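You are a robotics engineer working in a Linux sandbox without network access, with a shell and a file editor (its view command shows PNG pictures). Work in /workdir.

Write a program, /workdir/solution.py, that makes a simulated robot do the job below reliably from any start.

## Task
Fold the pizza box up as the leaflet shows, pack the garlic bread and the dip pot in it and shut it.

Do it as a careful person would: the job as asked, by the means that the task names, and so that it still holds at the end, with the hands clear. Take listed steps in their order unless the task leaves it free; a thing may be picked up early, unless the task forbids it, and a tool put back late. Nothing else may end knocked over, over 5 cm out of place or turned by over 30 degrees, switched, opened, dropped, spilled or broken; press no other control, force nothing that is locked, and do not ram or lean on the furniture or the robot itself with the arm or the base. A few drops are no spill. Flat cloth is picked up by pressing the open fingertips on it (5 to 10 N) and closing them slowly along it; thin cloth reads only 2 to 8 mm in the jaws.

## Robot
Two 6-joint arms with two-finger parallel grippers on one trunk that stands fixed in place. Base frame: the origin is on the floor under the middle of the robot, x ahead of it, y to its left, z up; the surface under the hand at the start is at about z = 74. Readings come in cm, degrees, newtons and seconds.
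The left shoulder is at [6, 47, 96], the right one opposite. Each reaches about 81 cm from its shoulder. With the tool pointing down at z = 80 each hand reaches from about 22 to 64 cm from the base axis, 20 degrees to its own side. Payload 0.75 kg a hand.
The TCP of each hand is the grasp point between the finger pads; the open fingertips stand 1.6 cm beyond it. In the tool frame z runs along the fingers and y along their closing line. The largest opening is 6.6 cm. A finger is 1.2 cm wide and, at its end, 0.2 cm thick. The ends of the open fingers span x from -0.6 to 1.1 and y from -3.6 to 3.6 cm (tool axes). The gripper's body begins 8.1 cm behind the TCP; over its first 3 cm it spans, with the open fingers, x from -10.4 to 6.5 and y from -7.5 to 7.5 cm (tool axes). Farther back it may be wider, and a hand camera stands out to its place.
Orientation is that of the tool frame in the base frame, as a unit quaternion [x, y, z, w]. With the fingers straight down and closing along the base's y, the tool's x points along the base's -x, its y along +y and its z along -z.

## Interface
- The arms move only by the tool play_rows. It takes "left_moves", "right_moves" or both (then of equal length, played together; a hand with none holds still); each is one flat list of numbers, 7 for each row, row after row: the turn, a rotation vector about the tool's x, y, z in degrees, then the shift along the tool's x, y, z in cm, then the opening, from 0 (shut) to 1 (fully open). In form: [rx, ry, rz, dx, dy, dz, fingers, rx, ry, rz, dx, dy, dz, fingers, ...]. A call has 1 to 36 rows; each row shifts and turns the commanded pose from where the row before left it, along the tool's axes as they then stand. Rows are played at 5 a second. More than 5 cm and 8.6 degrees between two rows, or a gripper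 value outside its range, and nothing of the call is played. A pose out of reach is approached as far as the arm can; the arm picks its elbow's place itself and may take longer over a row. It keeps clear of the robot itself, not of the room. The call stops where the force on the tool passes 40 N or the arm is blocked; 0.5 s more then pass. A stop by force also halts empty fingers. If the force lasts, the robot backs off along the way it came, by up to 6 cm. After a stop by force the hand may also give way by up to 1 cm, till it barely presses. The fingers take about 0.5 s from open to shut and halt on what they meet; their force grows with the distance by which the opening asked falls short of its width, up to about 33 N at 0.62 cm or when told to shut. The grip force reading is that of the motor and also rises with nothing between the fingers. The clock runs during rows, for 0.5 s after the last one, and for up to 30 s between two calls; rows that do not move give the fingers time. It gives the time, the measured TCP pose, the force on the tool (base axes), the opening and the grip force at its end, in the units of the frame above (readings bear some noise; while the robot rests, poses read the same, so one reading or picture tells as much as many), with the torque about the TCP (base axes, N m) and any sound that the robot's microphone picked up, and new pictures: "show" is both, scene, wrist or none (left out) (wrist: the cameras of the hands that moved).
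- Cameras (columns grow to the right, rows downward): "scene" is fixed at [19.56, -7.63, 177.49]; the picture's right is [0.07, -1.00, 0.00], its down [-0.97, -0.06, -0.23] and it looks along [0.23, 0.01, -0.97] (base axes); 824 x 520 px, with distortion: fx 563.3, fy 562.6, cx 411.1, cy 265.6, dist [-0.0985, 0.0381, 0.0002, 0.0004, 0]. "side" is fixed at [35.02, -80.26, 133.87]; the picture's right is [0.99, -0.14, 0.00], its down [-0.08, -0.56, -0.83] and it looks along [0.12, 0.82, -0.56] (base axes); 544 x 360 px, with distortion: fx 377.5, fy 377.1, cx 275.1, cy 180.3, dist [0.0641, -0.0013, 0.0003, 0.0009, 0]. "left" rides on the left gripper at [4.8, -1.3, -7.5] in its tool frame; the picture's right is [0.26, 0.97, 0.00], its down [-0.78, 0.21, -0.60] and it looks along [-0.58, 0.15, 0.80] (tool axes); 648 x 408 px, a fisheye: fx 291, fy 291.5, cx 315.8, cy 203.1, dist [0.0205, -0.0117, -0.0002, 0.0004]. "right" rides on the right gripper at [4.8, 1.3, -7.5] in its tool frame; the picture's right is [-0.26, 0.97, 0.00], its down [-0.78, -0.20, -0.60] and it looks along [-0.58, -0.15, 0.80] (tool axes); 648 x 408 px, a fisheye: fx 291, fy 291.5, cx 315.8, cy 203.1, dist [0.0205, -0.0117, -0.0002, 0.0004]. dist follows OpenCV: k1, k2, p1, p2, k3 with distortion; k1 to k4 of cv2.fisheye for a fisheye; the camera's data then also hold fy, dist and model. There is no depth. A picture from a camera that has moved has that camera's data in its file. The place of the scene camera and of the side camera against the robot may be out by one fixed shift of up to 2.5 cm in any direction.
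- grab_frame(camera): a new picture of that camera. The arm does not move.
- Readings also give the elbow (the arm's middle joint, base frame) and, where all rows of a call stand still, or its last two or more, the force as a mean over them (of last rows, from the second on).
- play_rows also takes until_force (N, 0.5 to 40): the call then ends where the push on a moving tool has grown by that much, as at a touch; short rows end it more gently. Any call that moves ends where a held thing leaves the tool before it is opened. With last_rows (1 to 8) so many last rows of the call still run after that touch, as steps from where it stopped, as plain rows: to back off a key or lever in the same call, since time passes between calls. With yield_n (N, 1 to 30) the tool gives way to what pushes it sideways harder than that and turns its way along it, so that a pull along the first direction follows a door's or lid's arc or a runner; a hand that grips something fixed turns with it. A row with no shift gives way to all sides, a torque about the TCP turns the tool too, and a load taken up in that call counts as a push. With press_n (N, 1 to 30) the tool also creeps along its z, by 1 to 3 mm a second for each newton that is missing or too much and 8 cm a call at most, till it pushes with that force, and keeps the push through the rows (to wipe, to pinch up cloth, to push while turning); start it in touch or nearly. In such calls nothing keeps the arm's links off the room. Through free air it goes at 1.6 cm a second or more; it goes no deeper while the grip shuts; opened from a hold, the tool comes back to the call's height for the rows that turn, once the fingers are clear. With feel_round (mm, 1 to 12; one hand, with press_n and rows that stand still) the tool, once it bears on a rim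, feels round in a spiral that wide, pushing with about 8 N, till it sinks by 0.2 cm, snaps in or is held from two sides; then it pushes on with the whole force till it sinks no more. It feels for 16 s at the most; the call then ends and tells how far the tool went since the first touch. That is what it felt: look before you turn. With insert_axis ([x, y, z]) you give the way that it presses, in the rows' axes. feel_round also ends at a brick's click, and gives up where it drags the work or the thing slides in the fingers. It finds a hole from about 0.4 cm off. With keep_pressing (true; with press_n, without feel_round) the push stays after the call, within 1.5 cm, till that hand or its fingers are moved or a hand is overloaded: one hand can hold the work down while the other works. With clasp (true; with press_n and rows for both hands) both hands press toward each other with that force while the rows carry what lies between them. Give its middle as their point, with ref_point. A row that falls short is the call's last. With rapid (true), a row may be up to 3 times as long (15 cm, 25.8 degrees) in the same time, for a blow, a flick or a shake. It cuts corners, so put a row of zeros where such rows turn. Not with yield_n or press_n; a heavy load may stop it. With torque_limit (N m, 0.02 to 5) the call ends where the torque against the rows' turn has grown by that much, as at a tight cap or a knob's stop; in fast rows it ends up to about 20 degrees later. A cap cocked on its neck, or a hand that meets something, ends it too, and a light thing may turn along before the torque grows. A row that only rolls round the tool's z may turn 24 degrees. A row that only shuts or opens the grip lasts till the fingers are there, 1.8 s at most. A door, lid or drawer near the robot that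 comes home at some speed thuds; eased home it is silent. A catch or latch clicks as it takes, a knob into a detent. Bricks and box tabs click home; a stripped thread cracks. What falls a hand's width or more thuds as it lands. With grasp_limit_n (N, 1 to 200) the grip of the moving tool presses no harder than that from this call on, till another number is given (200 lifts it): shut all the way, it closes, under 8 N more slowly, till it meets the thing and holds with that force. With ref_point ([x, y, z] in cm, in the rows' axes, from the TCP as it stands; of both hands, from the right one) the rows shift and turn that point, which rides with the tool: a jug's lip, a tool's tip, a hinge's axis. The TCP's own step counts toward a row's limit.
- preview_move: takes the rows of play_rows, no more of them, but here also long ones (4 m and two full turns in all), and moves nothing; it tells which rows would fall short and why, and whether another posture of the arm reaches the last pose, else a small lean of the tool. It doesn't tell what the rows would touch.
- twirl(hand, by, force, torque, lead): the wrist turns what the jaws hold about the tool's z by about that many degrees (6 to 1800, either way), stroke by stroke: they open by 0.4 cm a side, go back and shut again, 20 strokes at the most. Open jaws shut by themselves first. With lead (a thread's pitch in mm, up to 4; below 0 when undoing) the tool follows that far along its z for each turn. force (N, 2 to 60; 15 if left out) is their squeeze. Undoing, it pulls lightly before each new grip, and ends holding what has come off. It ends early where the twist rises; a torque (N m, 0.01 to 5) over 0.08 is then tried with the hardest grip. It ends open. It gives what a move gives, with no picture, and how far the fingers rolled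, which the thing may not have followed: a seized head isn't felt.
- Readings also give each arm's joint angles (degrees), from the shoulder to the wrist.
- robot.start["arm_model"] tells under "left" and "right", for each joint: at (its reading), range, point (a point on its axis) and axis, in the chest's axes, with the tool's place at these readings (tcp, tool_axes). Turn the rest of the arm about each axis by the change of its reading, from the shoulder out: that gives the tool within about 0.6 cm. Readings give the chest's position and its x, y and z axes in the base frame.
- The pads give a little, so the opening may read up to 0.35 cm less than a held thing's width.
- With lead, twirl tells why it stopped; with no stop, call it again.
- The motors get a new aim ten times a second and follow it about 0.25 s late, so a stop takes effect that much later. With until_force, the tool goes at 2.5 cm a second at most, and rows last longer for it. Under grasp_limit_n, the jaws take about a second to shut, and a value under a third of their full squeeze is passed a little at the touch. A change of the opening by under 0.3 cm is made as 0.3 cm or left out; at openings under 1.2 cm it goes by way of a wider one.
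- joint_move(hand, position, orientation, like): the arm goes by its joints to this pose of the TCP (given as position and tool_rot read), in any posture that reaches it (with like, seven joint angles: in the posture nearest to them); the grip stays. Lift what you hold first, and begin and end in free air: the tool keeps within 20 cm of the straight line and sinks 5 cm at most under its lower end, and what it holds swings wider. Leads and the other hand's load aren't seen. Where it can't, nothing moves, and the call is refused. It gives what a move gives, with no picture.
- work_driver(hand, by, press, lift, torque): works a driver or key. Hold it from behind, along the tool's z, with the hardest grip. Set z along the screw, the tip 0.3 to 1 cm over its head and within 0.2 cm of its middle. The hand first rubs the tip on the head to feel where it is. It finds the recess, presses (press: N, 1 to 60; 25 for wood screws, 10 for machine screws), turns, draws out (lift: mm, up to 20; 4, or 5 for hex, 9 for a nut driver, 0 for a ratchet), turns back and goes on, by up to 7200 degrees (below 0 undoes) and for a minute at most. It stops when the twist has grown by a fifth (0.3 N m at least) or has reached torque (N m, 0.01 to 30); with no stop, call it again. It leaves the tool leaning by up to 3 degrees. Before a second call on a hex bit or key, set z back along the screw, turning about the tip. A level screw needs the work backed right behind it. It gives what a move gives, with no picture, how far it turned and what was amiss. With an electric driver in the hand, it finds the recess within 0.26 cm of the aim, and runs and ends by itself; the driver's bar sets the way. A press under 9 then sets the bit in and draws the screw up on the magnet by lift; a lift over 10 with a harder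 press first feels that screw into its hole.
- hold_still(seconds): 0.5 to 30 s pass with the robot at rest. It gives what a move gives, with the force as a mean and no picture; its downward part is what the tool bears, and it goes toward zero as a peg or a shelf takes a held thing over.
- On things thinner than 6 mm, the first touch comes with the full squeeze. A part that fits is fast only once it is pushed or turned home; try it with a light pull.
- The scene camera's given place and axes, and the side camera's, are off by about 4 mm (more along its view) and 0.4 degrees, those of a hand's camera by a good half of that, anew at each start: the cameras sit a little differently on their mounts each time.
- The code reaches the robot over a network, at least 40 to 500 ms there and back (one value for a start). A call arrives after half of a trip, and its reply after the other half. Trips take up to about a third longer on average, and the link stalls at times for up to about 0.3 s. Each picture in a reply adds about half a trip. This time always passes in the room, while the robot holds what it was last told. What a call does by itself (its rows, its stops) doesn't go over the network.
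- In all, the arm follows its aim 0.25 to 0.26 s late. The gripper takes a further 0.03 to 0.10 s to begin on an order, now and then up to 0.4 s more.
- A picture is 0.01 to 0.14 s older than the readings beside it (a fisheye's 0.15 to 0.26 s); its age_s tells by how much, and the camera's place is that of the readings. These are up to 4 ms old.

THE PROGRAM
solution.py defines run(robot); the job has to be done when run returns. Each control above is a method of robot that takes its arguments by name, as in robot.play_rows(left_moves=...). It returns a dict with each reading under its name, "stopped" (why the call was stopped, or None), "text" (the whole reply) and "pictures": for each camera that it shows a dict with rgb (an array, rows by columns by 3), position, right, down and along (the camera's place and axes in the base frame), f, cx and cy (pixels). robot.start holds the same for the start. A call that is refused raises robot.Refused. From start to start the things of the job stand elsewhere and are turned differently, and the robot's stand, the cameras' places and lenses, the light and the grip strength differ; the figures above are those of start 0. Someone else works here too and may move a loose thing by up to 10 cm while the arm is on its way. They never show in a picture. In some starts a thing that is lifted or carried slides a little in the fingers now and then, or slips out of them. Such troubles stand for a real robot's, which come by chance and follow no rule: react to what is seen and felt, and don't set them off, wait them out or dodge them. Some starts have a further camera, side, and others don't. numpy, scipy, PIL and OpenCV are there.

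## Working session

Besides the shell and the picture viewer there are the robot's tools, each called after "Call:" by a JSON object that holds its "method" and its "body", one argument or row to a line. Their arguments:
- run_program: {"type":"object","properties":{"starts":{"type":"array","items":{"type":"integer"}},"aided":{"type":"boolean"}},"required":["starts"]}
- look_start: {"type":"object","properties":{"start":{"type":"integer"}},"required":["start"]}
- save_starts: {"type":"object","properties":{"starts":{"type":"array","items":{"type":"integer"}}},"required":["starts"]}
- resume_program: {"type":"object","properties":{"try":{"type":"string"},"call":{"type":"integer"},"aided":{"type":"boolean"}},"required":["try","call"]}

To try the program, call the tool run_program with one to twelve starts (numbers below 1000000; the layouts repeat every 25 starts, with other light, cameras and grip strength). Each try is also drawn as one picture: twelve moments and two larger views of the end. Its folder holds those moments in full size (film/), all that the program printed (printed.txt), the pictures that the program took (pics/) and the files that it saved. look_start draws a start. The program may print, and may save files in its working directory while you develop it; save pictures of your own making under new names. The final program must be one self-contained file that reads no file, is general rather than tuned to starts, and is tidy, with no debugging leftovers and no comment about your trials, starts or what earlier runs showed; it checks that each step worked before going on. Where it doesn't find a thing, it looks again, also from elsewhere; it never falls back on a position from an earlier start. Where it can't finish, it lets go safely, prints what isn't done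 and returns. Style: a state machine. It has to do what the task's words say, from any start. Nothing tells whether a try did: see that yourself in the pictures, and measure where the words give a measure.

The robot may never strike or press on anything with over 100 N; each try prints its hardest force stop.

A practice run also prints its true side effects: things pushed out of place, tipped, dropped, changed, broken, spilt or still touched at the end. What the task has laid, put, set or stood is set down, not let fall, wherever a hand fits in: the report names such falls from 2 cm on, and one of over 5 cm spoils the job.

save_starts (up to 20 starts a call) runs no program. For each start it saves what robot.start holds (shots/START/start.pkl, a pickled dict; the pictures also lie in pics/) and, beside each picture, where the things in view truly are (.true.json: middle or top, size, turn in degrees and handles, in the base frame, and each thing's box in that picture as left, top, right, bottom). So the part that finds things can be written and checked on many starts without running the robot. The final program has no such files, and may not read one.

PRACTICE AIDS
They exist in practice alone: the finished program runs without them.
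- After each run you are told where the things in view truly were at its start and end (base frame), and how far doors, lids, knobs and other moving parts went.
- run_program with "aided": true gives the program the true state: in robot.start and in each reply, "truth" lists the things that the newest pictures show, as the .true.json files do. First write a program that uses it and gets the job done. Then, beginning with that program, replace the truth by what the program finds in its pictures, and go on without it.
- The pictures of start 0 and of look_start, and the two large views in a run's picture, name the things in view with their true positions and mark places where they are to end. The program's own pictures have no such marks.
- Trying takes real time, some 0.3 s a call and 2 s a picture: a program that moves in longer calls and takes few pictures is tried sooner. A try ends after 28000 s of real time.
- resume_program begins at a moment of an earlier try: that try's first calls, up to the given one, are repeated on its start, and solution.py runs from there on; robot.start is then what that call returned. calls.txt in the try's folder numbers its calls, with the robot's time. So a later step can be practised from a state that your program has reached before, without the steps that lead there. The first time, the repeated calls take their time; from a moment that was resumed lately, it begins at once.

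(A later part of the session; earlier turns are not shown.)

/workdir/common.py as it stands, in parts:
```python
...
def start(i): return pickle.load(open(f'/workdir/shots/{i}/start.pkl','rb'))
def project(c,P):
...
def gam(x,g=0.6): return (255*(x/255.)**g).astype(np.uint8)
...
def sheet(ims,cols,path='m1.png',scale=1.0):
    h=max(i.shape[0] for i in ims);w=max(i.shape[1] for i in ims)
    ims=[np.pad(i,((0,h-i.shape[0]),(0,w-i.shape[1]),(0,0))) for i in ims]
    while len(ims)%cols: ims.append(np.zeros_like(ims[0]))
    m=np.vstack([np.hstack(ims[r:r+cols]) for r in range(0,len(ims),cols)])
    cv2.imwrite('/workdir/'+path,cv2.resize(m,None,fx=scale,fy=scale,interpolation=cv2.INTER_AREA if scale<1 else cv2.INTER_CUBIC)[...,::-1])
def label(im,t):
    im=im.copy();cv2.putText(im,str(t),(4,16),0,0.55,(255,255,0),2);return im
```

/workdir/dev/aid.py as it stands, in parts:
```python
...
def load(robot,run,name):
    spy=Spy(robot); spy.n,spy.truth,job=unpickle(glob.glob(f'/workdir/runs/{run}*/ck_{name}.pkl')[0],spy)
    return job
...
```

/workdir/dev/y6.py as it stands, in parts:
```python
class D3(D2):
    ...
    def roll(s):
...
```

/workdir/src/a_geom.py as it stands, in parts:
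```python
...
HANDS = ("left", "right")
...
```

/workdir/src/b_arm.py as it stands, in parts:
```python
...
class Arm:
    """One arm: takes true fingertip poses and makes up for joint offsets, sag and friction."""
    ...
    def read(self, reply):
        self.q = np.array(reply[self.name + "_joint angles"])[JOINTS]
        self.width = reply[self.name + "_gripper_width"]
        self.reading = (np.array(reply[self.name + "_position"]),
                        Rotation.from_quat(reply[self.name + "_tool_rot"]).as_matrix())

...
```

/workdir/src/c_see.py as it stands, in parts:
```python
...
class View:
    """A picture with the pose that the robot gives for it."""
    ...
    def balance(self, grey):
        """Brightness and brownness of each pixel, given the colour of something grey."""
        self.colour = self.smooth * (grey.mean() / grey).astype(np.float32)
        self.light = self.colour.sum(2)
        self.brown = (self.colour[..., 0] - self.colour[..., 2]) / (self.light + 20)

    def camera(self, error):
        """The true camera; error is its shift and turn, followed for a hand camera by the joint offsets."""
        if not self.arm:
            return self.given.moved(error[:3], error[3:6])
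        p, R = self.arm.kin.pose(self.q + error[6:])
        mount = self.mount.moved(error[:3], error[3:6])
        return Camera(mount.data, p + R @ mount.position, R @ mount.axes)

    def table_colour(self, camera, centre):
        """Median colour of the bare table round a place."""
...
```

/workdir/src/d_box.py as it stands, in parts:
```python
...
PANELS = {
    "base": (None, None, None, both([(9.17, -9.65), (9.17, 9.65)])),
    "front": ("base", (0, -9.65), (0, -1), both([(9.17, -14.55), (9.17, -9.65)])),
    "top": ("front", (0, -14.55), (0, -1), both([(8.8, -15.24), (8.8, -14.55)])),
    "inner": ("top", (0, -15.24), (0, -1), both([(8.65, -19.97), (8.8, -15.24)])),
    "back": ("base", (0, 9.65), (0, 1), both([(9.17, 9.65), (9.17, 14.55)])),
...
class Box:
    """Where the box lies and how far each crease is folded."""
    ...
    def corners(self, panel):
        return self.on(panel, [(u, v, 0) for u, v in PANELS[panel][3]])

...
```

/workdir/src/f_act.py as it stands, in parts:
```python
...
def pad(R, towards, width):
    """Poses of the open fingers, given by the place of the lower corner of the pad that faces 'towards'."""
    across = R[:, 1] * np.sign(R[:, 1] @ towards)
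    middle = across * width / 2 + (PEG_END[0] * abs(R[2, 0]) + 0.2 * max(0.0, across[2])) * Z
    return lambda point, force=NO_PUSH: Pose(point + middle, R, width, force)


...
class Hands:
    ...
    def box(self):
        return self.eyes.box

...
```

```bash
cd /workdir; cat > sh.sh <<'E'
#!/bin/bash
# sh.sh RUN FROM TO : lines of detail.txt between two calls, without the idle ones
awk -v a=$2 -v b=$3 '{n=($1+0>0)?$1+0:(($2+0>0)?$2+0:$3+0)} n>=a && n<=b' /workdir/runs/$1*/detail.txt | grep -v -E '^[0-9]+ [a-z_]+  @|^CKPT' | sed -e 's/\[ */[/g; s/  */ /g; s/\. / /g; s/\.\]/]/g; s/-0 /0 /g' | cut -c1-170
E
chmod +x sh.sh; grep -h cal runs/099*/detail.txt; ./sh.sh 099_start0 67 197; echo; ./sh.sh 099_start4 20 46;  ./sh.sh 099_start4 69 203 | grep -v meet
```

```text
cal 0.9489539748953975 [ 0.  -0.2] [ 1.1  0.1 -0.  -2.8 -0.7  2.7] [ 0.6  0.2  0.1 -3.1  0.3 -1.2]
cal 0.8592168939727233 [ 0.4 -0. ] [-1.7 -0.7  0.5  4.3  0.1  1.7] [-0.7 -0.2  0.   1.4 -0.8  2.4]
cal 0.926860025220681 [ 0.2 -0.1] [-0.3 -0.3  0.2  0.9 -0.6  4.7] [-0.7 -0.2  0.2  0.6  0.4 -3. ]
69 stand l[0.3 0 0.2] F25 d53p27 @39.8,-8.9,-17
76 meet r[0.1 0.2 0 ] F12 d53p42 @39.9,-8.9,-17
77 pry r[-0.1 0 -0.3] F24 d54p47 fs=3 @39.8,-8.9,-17
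83 meet r[0.2 0 0 ] F12 d53p41 @39.8,-8.9,-17
84 pry r[-0.2 -0.2 -0.2] F24 d53p46 fs=15 @39.8,-8.9,-17
90 meet r[0.2 0 0 ] F24 d51p48 @39.8,-8.9,-17
91 sweep r[0.3 0.1 0.4] F24 d45p39 fs=142 ffe=-13 fbe=-13 @39.8,-8.9,-17
92 dwelt fs=159 ffe=-73 fbe=-73 @39.8,-8.9,-17
93 sweep r[-0.2 0.1 0 ] F21 d50p50 fs=92 ffe=-39 fbe=-39 @39.8,-8.9,-17
104 stand r[0 0.1 0.2] F21 d50p50 @39.5,-8.3,-17
 STOP 111 stopped in row 5 (left hand): the force on the tool passed its limit at 40 N (the readings are from after the 
111 meet l[0 0 0] F11 d45p35 @39.5,-8.3,-17
112 recover l[0.1 -0.2 0.1] F8 d45p34 r[0.1 0.1 0.1] F1 d50p50 @39.5,-8.3,-17
113 recover l[0.1 -0.6 1.2] F16 d44p39 r[0.3 0.5 1.1] F21 d49p56 @39.5,-8.3,-17
120 stand r[0.1 0.2 0.2] F6 d50p50 @39.5,-8.3,-17
127 meet l[-0.2 -0.3 0.1] F19 d46p34 @39.5,-8.4,-17
128 pry l[0.5 -0.3 0.4] F17 d45p35 @40.1,-8.7,-17
134 meet l[-0.2 -0.3 0.2] F22 d46p35 @40.1,-8.7,-17
135 pry l[0.3 -0.3 0.6] F17 d45p36 @40.2,-8.8,-18
141 meet l[-0.2 -0.3 0.2] F29 d46p35 @40.2,-8.8,-18
142 pry l[0.4 -0.3 0.7] F17 d45p37 @40.6,-8.9,-18
148 meet l[-0.3 -0.4 0.1] F20 d47p36 @40.6,-8.9,-18
149 pry l[0.2 -0.4 0.6] F17 d46p37 @40.7,-9.0,-18
155 meet l[-0.2 -0.4 0.1] F25 d47p36 @40.7,-9.0,-18
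156 pry l[0.4 -0.3 0.7] F18 d46p38 @41.1,-9.2,-17
162 meet l[-0.5 -0.5 0.1] F16 d47p37 @41.1,-9.1,-17
163 pry l[0.2 -0.2 0.4] F18 d46p38 ns=11 @41.3,-9.2,-17
169 meet l[-0.7 -0.4 0.1] F29 d44p36 @41.3,-9.2,-17
 STOP 170 stopped in row 20 (left hand): the force on the tool passed its limit at 40 N (the readings are from after the
170 sweep l[0 0 0] F5 d51p50 ns=145 nfe=-24 nbe=-24 @41.3,-9.2,-17
171 recover l[0.1 0 0.1] F27 d51p50 r[0.1 -0.1 0 ] F4 d50p50 @41.4,-9.2,-17
172 recover l[0.5 -0.3 0.8] F20 d51p55 r[-0.1 0.5 0.2] F19 d50p55 ns=78 nfe=-8 nbe=-7 @44.3,-10.0,-18
179 stand r[-0.2 0.2 0.2] F20 d53p56 @44.4,-10.0,-18
186 sweep l[-0.1 -0.1 0.2] F36 d54p56 ns=148 nfe=-28 nbe=-28 @44.4,-10.0,-18
187 dwelt ns=153 nfe=-53 nbe=-47 @44.4,-10.0,-18
188 sweep l[0.3 0.1 0.5] F20 d48p47 ns=90 nfe=-28 nbe=-25 @44.4,-10.0,-18

25 carry l[-0.1 0.2 -0.1] F11 d33p32 @40.0,-22.9,29
26 carry l[0 0.2 -0.1] F9 d33p32 w5.2 @40.0,-22.9,29
 STOP 27 stopped in row 5 (left hand): the held thing left the tool; the commanded pose is now the measured one
28 recover l[0.3 -0.3 0.2] F10 d37p42 w3.4 @40.0,-22.9,29
29 recover l[0.4 -0.6 0.9] F9 d38p53 w3.4 r[0 -0.1 0.1] F9 d38p90 @40.0,-22.9,29
40 carry l[-0.2 0.3 -0.1] F5 d34p34 @40.0,-22.9,29
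41 carry l[-0.3 0.2 -0.1] F10 d34p33 w4.8 @40.0,-22.9,29
43 carry l[-0.4 0 0.2] F18 d50p56 w4.5 @40.0,-22.9,29
44 carry l[0.1 -0.1 0.1] F9 d51p66 w5.7 @40.0,-22.9,29
71 stand l[0.5 0.1 0.5] F21 d53p27 @39.5,-8.6,-17
79 pry r[-0.3 -0.3 -0.6] F24 d53p47 fs=11 @39.5,-8.6,-17
86 sweep r[0.2 -0.1 0.4] F28 d45p40 fs=144 ffe=-16 fbe=-16 @39.5,-8.6,-17
87 dwelt fs=160 ffe=-77 fbe=-77 @39.5,-8.6,-17
88 sweep r[-0.2 -0.2 -0.4] F20 d50p51 fs=93 ffe=-42 fbe=-42 @39.5,-8.6,-17
99 stand r[0.1 0.1 0.1] F16 d50p50 @39.3,-7.7,-17
107 pry l[0.3 0.1 -0.1] F19 d44p34 @40.0,-8.1,-18
114 pry l[0.4 0 -0.1] F18 d45p35 @40.3,-8.3,-18
121 pry l[0.3 0 -0.1] F19 d45p36 @40.8,-8.5,-19
128 pry l[0.3 0 -0.1] F19 d45p37 @40.9,-8.5,-19
 STOP 135 stopped in row 3 (left hand): the force on the tool passed its limit at 40 N (the readings are from after the 
135 pry l[0 0 0] F2 d47p37 @40.9,-8.5,-19
136 recover l[0.2 -0.2 0.3] F6 d47p37 r[0 0 0.1] F2 d50p50 ns=1 @41.0,-8.5,-18
137 recover l[0.1 -0.4 0.5] F18 d45p42 r[0.2 0.6 1.1] F20 d49p55 @41.0,-8.5,-18
144 stand r[0.1 0.3 0.1] F22 d51p52 @41.1,-8.5,-18
152 pry l[0.3 -0.2 0.1] F20 d46p38 ns=3 @41.7,-8.7,-19
159 pry l[0.2 -0.2 0 ] F21 d46p38 @41.9,-8.8,-19
166 pry l[0.1 -0.1 0 ] F20 d46p39 @42.4,-9.0,-20
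173 pry l[0.2 -0.2 0.1] F21 d47p40 ns=10 @42.4,-9.0,-20
 STOP 180 stopped in row 20 (left hand): the force on the tool passed its limit at 40 N (the readings are from after the
180 sweep l[0 0 0] F16 d52p53 ns=143 nfe=-19 nbe=-18 @42.5,-9.0,-20
181 recover l[0 0 0] F6 d52p53 r[0.1 0.1 0.1] F7 d51p51 nfe=-17 nbe=-17 @42.5,-9.1,-20
182 recover l[-0.2 -0.1 0 ] F22 d52p59 r[0 0.3 0.2] F21 d50p56 ns=76 nfe=-5 nbe=-3 @45.1,-9.5,-23
189 stand r[0.1 0.3 0.1] F23 d53p54 @45.2,-9.4,-23
 STOP 196 stopped in row 13 (left hand): the force on the tool passed its limit at 40 N (the readings are from after the
196 sweep l[0 0 0] F22 d55p62 ns=143 nfe=-22 nbe=-18 @45.4,-9.5,-24
197 recover l[0 0 0] F16 d55p62 r[0 0 0] F9 d53p54 nfe=-20 @45.4,-9.5,-24
198 recover l[0 0 -0] F26 d55p66 r[-0.2 0.4 0.4] F23 d52p59 ns=81 nfe=-7 nbe=-4 @46.3,-9.9,-23
```

```bash
cd /workdir; ./sh.sh 099_start8 100 185 | grep -v meet; echo; ./sh.sh 099_start0 197 460 | grep -v -E 'meet|let_go|haul|recover'
```

```text
106 stand l[0.4 0.1 0.3] F12 d50p51 @39.7,8.1,197
114 pry r[0.1 0 0 ] F18 d44p34 @40.4,8.5,198
121 pry r[0.2 0.1 0.3] F17 d45p36 @40.7,8.7,197
128 pry r[0.2 -0.1 0.4] F20 d45p36 @41.4,9.0,198
135 pry r[-0.1 0 0.1] F18 d46p37 @41.7,9.1,197
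142 pry r[0.3 0 0 ] F20 d46p38 ns=20 @42.0,9.3,198
 STOP 148 stopped in row 19 (right hand): the force on the tool passed its limit at 40 N (the readings are from after th
148 sweep r[0 0 0] F4 d52p51 ns=146 nfe=-26 nbe=-26 @42.0,9.3,198
149 recover l[0.2 -0.1 0.1] F12 d50p50 r[0.3 -0.3 0.4] F13 d52p51 ns=142 nfe=-20 nbe=-20 @42.3,9.5,198
150 recover l[0.3 0.7 1.6] F22 d50p55 r[0.8 -0.5 1.8] F20 d51p55 ns=78 nfe=-9 nbe=-9 @45.6,10.5,200
157 stand l[-0.2 0.3 0.3] F9 d53p57 @45.6,10.5,200
164 sweep r[0.4 0.7 -1.4] F24 d56p58 @45.6,10.5,200
166 sweep r[0.6 -0.2 0.9] F22 d50p49 @45.6,10.5,200
172 sweep r[0.4 0.9 -1.5] F23 d56p58 @45.6,10.5,200
174 sweep r[0.5 -0.1 0.8] F21 d50p49 ns=72 @45.6,10.5,200
180 sweep r[0.5 1 -1.3] F24 d56p59 ns=77 @45.6,10.5,200
182 sweep r[0.3 0.1 0.7] F21 d49p49 ns=71 @45.6,10.5,200

207 fork l[0.4 -0.3 0.5] F15 d48p38 w0.8 nbe=147 @40.1,-5.5,-9
209 fork l[0.3 -0.3 0.5] F17 d51p55 w2.5 nbe=86 @40.0,-5.5,-9
210 fold_ear l[0.5 -0.2 0.3] F7 d51p62 w2.5 @40.0,-5.5,-9
226 fork r[0.4 0.3 0.1] F12 d48p48 w0.8 nfe=147 @39.9,-0.3,-2
228 fork r[0 0.4 0 ] F21 d47p53 w2.5 nfe=87 @40.0,-0.2,-1
229 fold_ear r[-0.2 0 -0.5] F9 d48p60 w2.5 @40.0,-0.2,-1
245 fork l[-0.1 -0.4 0.2] F25 d56p70 w0.8 fbe=149 @34.2,0.1,-12
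247 fork l[0.1 0 0.3] F20 d49p48 w2.5 fbe=88 @34.1,-0.1,-11
248 fold_ear l[0.3 -0.3 0.8] F9 d49p54 w2.5 @34.1,-0.1,-10
264 fork r[-0.4 0.3 0.3] F26 d53p58 w0.8 fs=88 ffe=142 @34.2,3.4,-8
266 fork r[-0.1 -0.1 0.2] F24 d50p54 w2.3 ffe=84 @34.2,3.6,-9
267 fold_ear r[-0.2 -0.1 0.1] F9 d50p61 w2.3 @34.2,3.6,-9
283 stand l[0.1 0 0.1] F10 d47p32 @35.8,2.0,-0
291 pry r[-0.1 0.4 0.1] F16 d40p45 w3.2 @35.8,2.0,-0
298 pry r[0 0.4 0.2] F17 d40p45 w3.2 front=2 @35.8,2.0,-0
305 pry r[-0.1 0.3 0 ] F18 d40p45 w3.2 front=7 @35.8,2.0,-0
311 bend_top r[-0.2 -0.2 -0.1] F14 d37p35 w2.6 @35.8,2.0,-0
315 stand front=8 @35.5,2.5,-1
316 stand l[0.3 -0.3 0.3] F9 d54p35 front=2 top=2 inner=2 @35.5,2.6,-1
322 bend_top r[-0.3 -0.1 -0.2] F12 d38p37 w1.7 front=0 top=60 inner=13 @35.4,2.6,-1
323 dwelt top=64 inner=12 @35.4,2.6,-1
324 bend_top r[0 0.5 0.4] F15 d36p37 w2.0 top=33 inner=1 @35.4,2.6,-1
325 stand front=6 @35.1,3.6,-1
326 stand l[0.2 -0.2 0.1] F20 d44p30 @35.3,3.4,-1
333 sweep r[-0.1 -0.1 -0.2] F19 d42p35 front=14 top=117 inner=10 @35.3,3.3,-1
334 dwelt top=120 ffe=86 @35.3,3.3,-1
335 sweep r[-0.1 0.3 0.1] F17 d38p36 front=9 top=70 inner=2 ffe=84 @35.3,3.3,-1
341 stand l[0.1 -0.1 0 ] F16 d41p28 @35.0,3.8,-1
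348 raise_front r[-0.1 0 0.6] F18 d39p35 front=48 fs=88 ffe=85 @35.0,3.8,-1
349 raise_front r[0 0.2 0.5] F19 d41p34 front=90 top=68 nfe=92 ffe=93 @35.0,3.8,-1
350 dwelt nfe=93 @35.0,3.8,-1
351 raise_front r[-0.4 0.5 0.1] F18 d38p35 front=51 nfe=87 ffe=85 @35.0,3.8,-1
357 roll_over r[0 0 -0] F19 d42p33 w3.3 front=90 top=72 nfe=93 ffe=94 @35.0,3.8,-1
358 roll_over r[-0.1 -0.3 -0.6] F19 d46p37 w4.7 front=88 top=97 inner=7 ns=90 nfe=90 fs=90 ffe=90 @35.0,3.8,-1
359 roll_over r[-0.1 -0.2 -0.4] F20 d51p56 w4.1 inner=31 @35.0,3.8,-1
 STOP 360 stopped in row 6 (right hand): the held thing left the tool; the commanded pose is now the measured one
361 roll_over r[0 0 -0.3] F10 d50p53 w2.7 inner=57 @35.0,3.8,-1
362 roll_over r[0 0.1 0 ] F14 d50p52 w3.1 @35.0,3.9,-1
363 work_tabs_home r[0.2 -0.3 -0.1] F16 d50p52 w2.0 top=81 inner=85 @35.1,4.0,-1
364 work_tabs_home r[0.2 -0.3 -0.1] F19 d48p46 w0.9 front=90 top=71 inner=109 @35.1,4.0,-1
365 work_tabs_home r[0 0.2 -0.3] F29 d46p35 w1.2 inner=108 @34.9,3.8,-1
 SOUND 366 heard: click, click
366 work_tabs_home r[-0.1 -0.4 -0.3] F19 d48p46 w0.8 top=82 inner=99 @34.8,3.6,-0
367 work_tabs_home r[-0.1 -0.1 -0.2] F23 d49p51 w0.8 @34.8,3.6,-0
375 stand r[-0.1 0 0.2] F17 d53p38 @34.5,4.7,-0
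383 pry l[-0.2 -0.2 -0.1] F12 d33p59 w3.2 lid=4 @34.5,4.6,-1
389 back_wall l[0.2 0.1 0.4] F14 d45p56 w2.1 back=80 lid=25 flap=3 nbe=89 @34.5,4.6,-1
390 dwelt back=83 lid=23 @34.5,4.6,-1
391 back_wall l[-0.1 -0.1 -0.1] F9 d33p69 w2.1 back=34 lid=8 flap=2 nbe=86 @34.5,4.6,-1
405 stand r[-0.1 -0.1 0.1] F29 d53p42 @38.4,-0.2,3
 STOP 412 stopped in row 17 (left hand): the held thing left the tool; the commanded pose is now the measured one
413 fork l[0.1 0.3 0 ] F11 d35p51 w0.8 lid=0 flap=-14 fw=126 @38.2,0.0,4
415 fork l[0.1 -0.1 0.4] F14 d45p60 w2.4 back=27 lid=2 flap=1 fw=73 @38.2,0.0,4
416 fork_wing l[-0.2 0.1 0 ] F17 d44p65 w2.4 @38.2,0.0,4
423 crush_wing l[0.4 0.5 0.5] F16 d38p64 w5.6 back=9 lid=28 fw=65 @38.3,-0.3,3
424 crush_wing l[-0.5 -0.4 0 ] F5 d35p63 w1.0 back=20 lid=12 fw=73 @38.3,-0.3,3
426 crush_wing l[0.1 -0.2 0.2] F13 d37p63 w5.7 @38.3,-0.3,3
427 crush_wing back=13 lid=10 @38.3,-0.3,3
428 stand_back back=11 @38.3,-0.3,3
434 crush_wing l[-0.1 -0.3 0.2] F8 d39p72 w5.6 back=3 lid=7 @38.3,-0.2,3
435 crush_wing l[-0.7 -0.4 -0.1] F4 d36p72 w1.0 @38.3,-0.2,3
437 crush_wing l[-0.2 -0.1 0.1] F11 d38p72 w5.8 @38.3,-0.2,3
 STOP 445 stopped in row 3 (left hand): the force on the tool passed its limit at 40 N (the readings are from after the 
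445 crush_wing l[0 0 0] F4 d42p84 back=0 lid=1 @38.3,-0.2,3
458 stand r[0.1 0 0.2] F16 d53p42 @38.4,-0.2,3
```

```bash
cd /workdir; cat > vis.py <<'E'
"""exec me: sources + loaders for logged looks"""
import pickle,glob,sys,time
for f in sorted(glob.glob('/workdir/src/[a-e]_*.py')): exec(compile(open(f).read(),f,'exec'))
import common
from common import sheet,label,gam
np.set_printoptions(precision=1,suppress=True,linewidth=200)
class Run:
    def __init__(s,name):
        s.dir=glob.glob(f'/workdir/runs/{name}*')[0]; s.looks=[]
        with open(s.dir+'/looks.pkl','rb') as f:
            while True:
                try: s.looks.append(pickle.load(f))
                except EOFError: break
        S=common.start(0); s.arms={n:Arm(n,S) for n in HANDS}
        ck=glob.glob(s.dir+'/ck_*.pkl')
        class U(pickle.Unpickler):
            def persistent_load(u,i): return (lambda n:object.__new__(globals().get(n) or type(n,(),{}))) if i=='make' else None
        job=U(open(ck[0],'rb')).load()[2]
        for n in HANDS: s.arms[n].kin=job.rig.arms[n].kin
    def view(s,shot):
        n,cam,p,arms=shot; p=dict(p,rgb=cv2.imread(glob.glob(f'{s.dir}/pics/{n:03d}_{cam}.png')[0])[...,::-1].copy())
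        for k,(q,w) in arms.items(): s.arms[k].q,s.arms[k].width=q,w
        return View(cam,p,s.arms.get(cam))
    def views(s,L):
        for k in HANDS: s.arms[k].offset=L['errors'][k][6:]
        return [s.view(x) for x in L['shots']]
    def at(s,n): return min(s.looks,key=lambda L:abs(L['n']-n))
def draw(view,cam,box,scale=1,colour=(0,255,255)):
    im=cv2.resize(gam(view.rgb,.8),None,fx=scale,fy=scale,interpolation=cv2.INTER_CUBIC)
    for n in PANELS:
        c=box.corners(n)
        for a,b in zip(c,np.roll(c,-1,0)):
            for p in cam.project(a+np.linspace(0,1,max(2,int(np.linalg.norm(b-a)*1.5)))[:,None]*(b-a)):
                if abs(p).max()<2000: cv2.circle(im,tuple(np.round((p+.5)*scale-.5).astype(int)),1,colour,-1)
    return im
E
cat > o12.py <<'E'
exec(open('vis.py').read())
r=Run(sys.argv[1]); ims=[]
for n in sys.argv[2].split(','):
    L=r.at(int(n)); box=Box(*L['true'])
    for v in r.views(L):
        if v.name=='side' and len(sys.argv)<4: continue
        cam=v.camera(L['errors'][v.name]); im=draw(v,cam,box)
        if v.name=='scene':
            c=cam.project(box.at(0,8)).astype(int); im=np.pad(im,((200,200),(200,200),(0,0)))[c[1]+200-136:c[1]+200+136,c[0]+200-216:c[0]+200+216]; im=cv2.resize(im,None,fx=1.5,fy=1.5,interpolation=cv2.INTER_CUBIC)
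        ims.append(label(im,f"{L['n']} {v.name} {L['where']}"))
sheet(ims,3)
E
python3 o12.py 099_start0 88,270,421
```

```text
Traceback (most recent call last):
  File "/workdir/o12.py", line 5, in <module>
    for v in r.views(L):
             ~~~~~~~^^^
  File "<string>", line 26, in views
  File "<string>", line 21, in view
IndexError: list index out of range
```

View /workdir/m1.png

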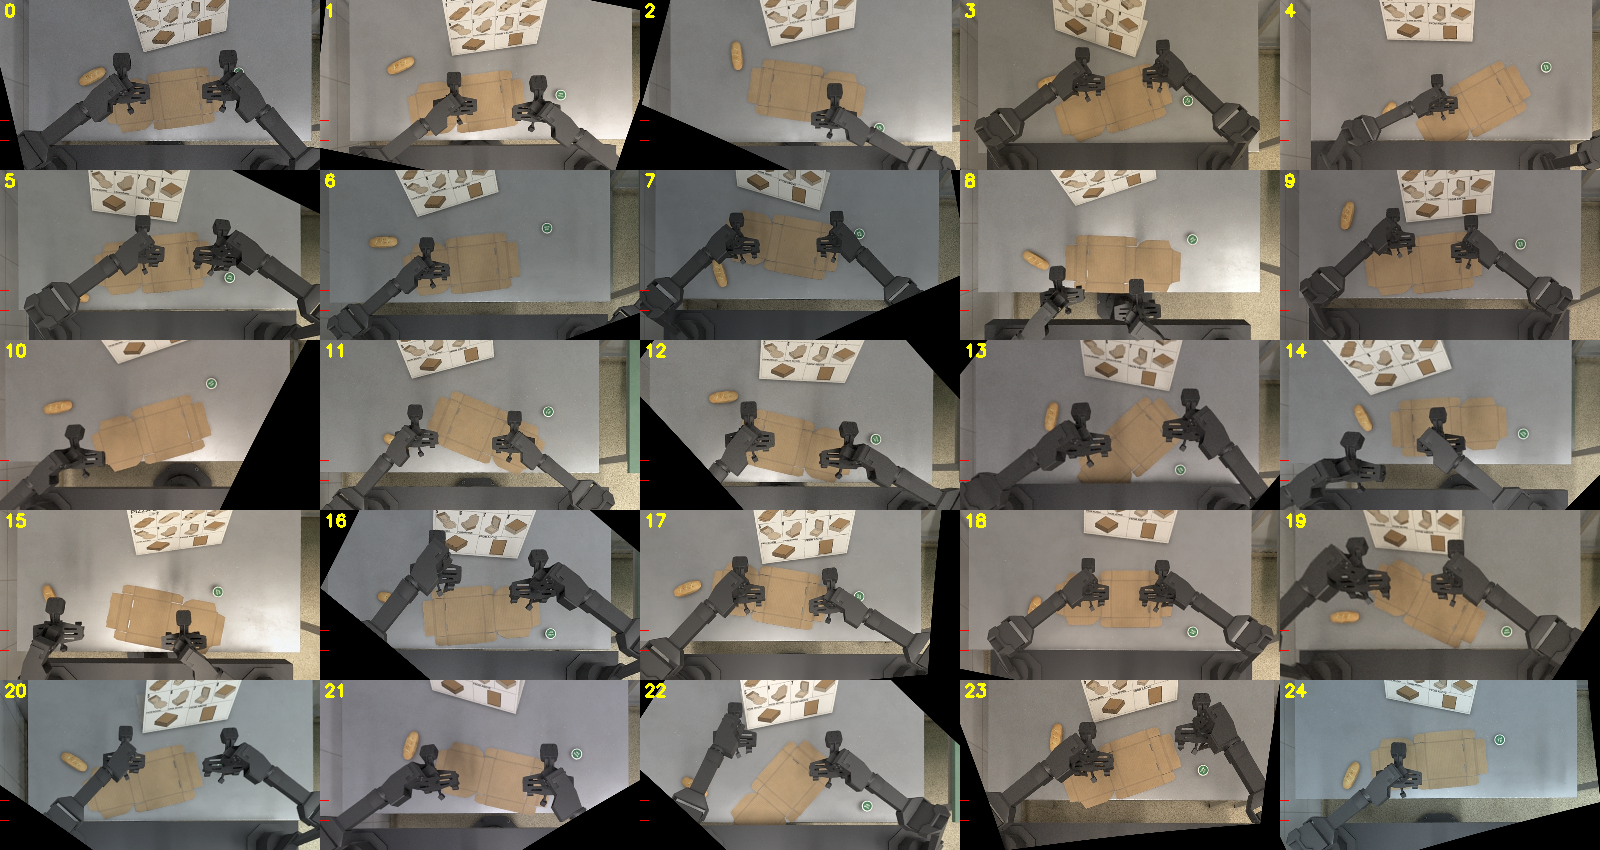

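```bash
cd /workdir; ls runs/099_start0/pics/*.png | xargs -n1 basename | tr '\n' ' ' | cut -c1-900; echo; ls runs/099_start0/pics/*.png | wc -l; grep -c grab runs/099_start0/calls.txt; du -sh runs/099_start0
```

```text
000_left.png 000_right.png 000_scene.png 000_side.png 004_scene.png 005_side.png 007_left.png 008_right.png 011_left.png 012_right.png 014_left.png 015_right.png 018_left.png 019_right.png 021_left.png 022_right.png 025_scene.png 026_scene.png 032_left.png 041_scene.png 042_scene.png 046_right.png 055_scene.png 056_right.png 057_left.png 058_side.png 062_scene.png 063_right.png 064_left.png 065_side.png 069_scene.png 070_right.png 071_left.png 072_side.png 076_scene.png 077_right.png 078_left.png 079_side.png 085_scene.png 086_right.png 087_left.png 088_side.png 093_scene.png 094_right.png 095_left.png 096_side.png 101_scene.png 102_right.png 103_left.png 104_side.png 112_scene.png 113_right.png 114_left.png 115_side.png 117_scene.png 118_right.png 119_left.png 120_side.png 124_scene.png 125_right.png 126_left.png 127_side.png 134_scene.png 135_right.png 136_left.png 137_side.png 141_sce

246
242
101M	runs/099_start0
```

```bash
cd /workdir; python3 - <<'E'
s=open('vis.py').read()
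s=s.replace("        S=common.start(0)","        files=sorted((f for f in glob.glob(s.dir+'/pics/*.png') if '/000_' not in f),key=lambda f:int(f.split('/')[-1].split('_')[0])); ns=[x[0] for L in s.looks for x in L['shots']]; s.file=dict(zip(ns,files))\n        S=common.start(0)")
s=s.replace("glob.glob(f'{s.dir}/pics/{n:03d}_{cam}.png')[0]","s.file[n]").replace("        for k,(q,w) in arms.items()","        assert cam in s.file[n].split('/')[-1]\n        for k,(q,w) in arms.items()")
open('vis.py','w').write(s)
E
python3 o12.py 099_start0 88,270,421
```

```text
(no output)
```

View /workdir/m1.png

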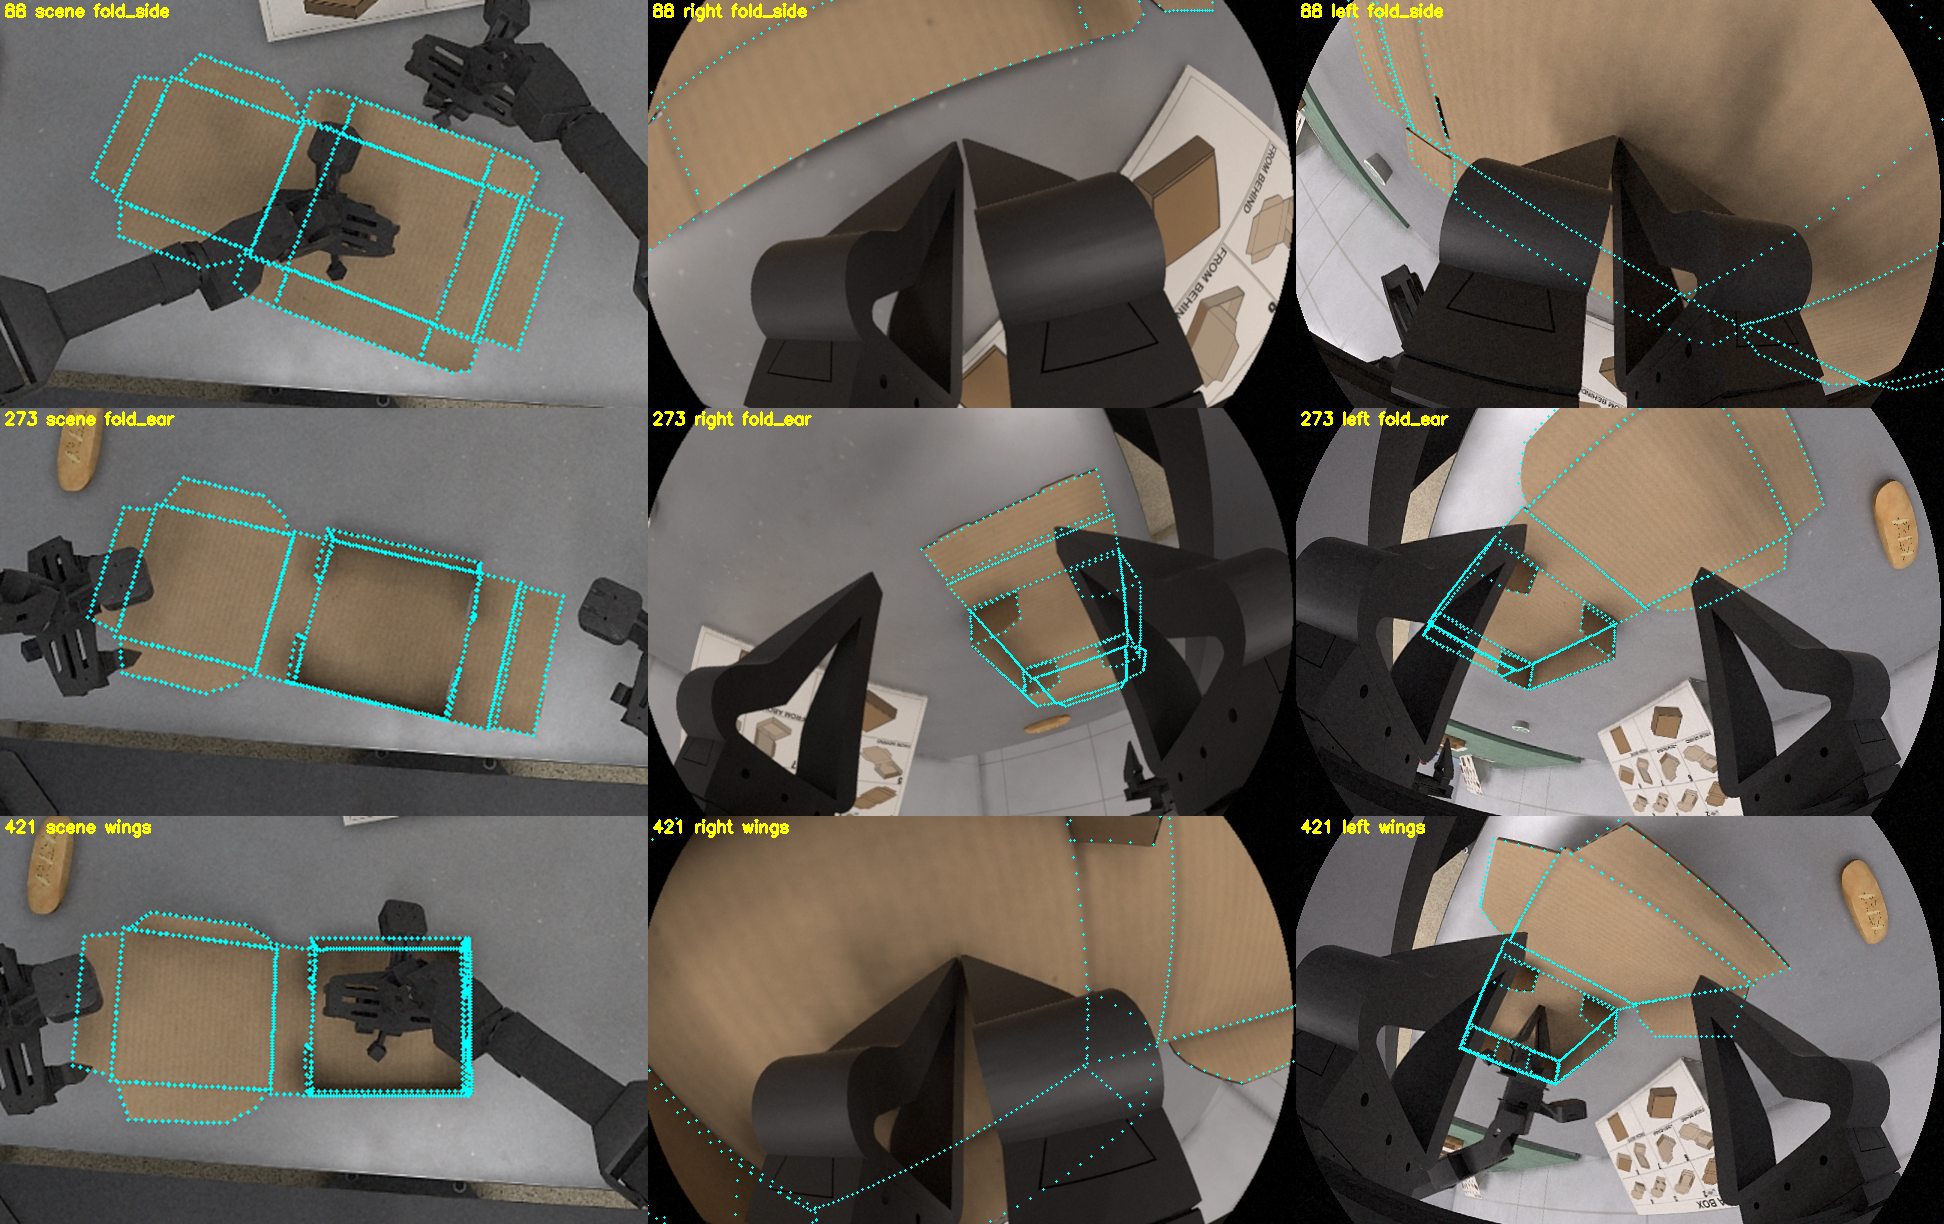

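```bash
cd /workdir; cat > o13.py <<'E'
exec(open('vis.py').read())
ims=[]
for name,n in (('099_start0',273),('099_start8',100),('099_start4',95)):
    r=Run(name); S=r.looks[0]; greys={}
    for v in r.views(S): greys.setdefault(v.name,[]).append(v.table_colour(v.given,S['place']))
    print({k:np.round(np.array(g)/np.mean(g,1)[:,None]*100).astype(int).tolist()[:3] for k,g in greys.items()},{k:np.mean(g,1).astype(int).tolist() for k,g in greys.items()})
    for v in r.views(r.at(n)):
        if v.name in('side','left'): continue
        v.balance(np.median(greys[v.name],0)); ref=np.percentile(v.light[v.light>40],80)
        a=np.clip(v.brown/.3*255,0,255); b=np.clip(v.light/ref*200,0,255)
        ims+=[np.repeat(x.astype(np.uint8)[:408,:824,None],3,2)[:,(88 if v.name=='scene' else 0):][:,:648] for x in (a,b)]
sheet(ims,4,scale=.7)
E
python3 o13.py
```

```text
{'scene': [[100, 100, 100]], 'side': [[102, 99, 99]], 'left': [[101, 98, 100], [102, 98, 99], [102, 98, 100]], 'right': [[104, 99, 97], [105, 99, 96], [104, 99, 97]]} {'scene': [102], 'side': [97], 'left': [124, 118, 124, 120, 125], 'right': [115, 104, 99, 113, 112]}
{'scene': [[105, 101, 94]], 'side': [[105, 100, 95]], 'left': [[106, 100, 94], [106, 100, 94], [106, 100, 94]], 'right': [[103, 100, 97], [104, 100, 96], [103, 100, 97]]} {'scene': [147], 'side': [123], 'left': [112, 149, 130, 146, 137], 'right': [151, 168, 141, 156, 172]}
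{'scene': [[108, 100, 92]], 'side': [[104, 101, 96]], 'left': [[106, 100, 93], [107, 100, 93], [106, 100, 93]], 'right': [[102, 101, 96], [103, 101, 95], [102, 101, 97]]} {'scene': [122], 'side': [94], 'left': [151, 147, 142, 139, 153], 'right': [127, 134, 117, 120, 127]}
```

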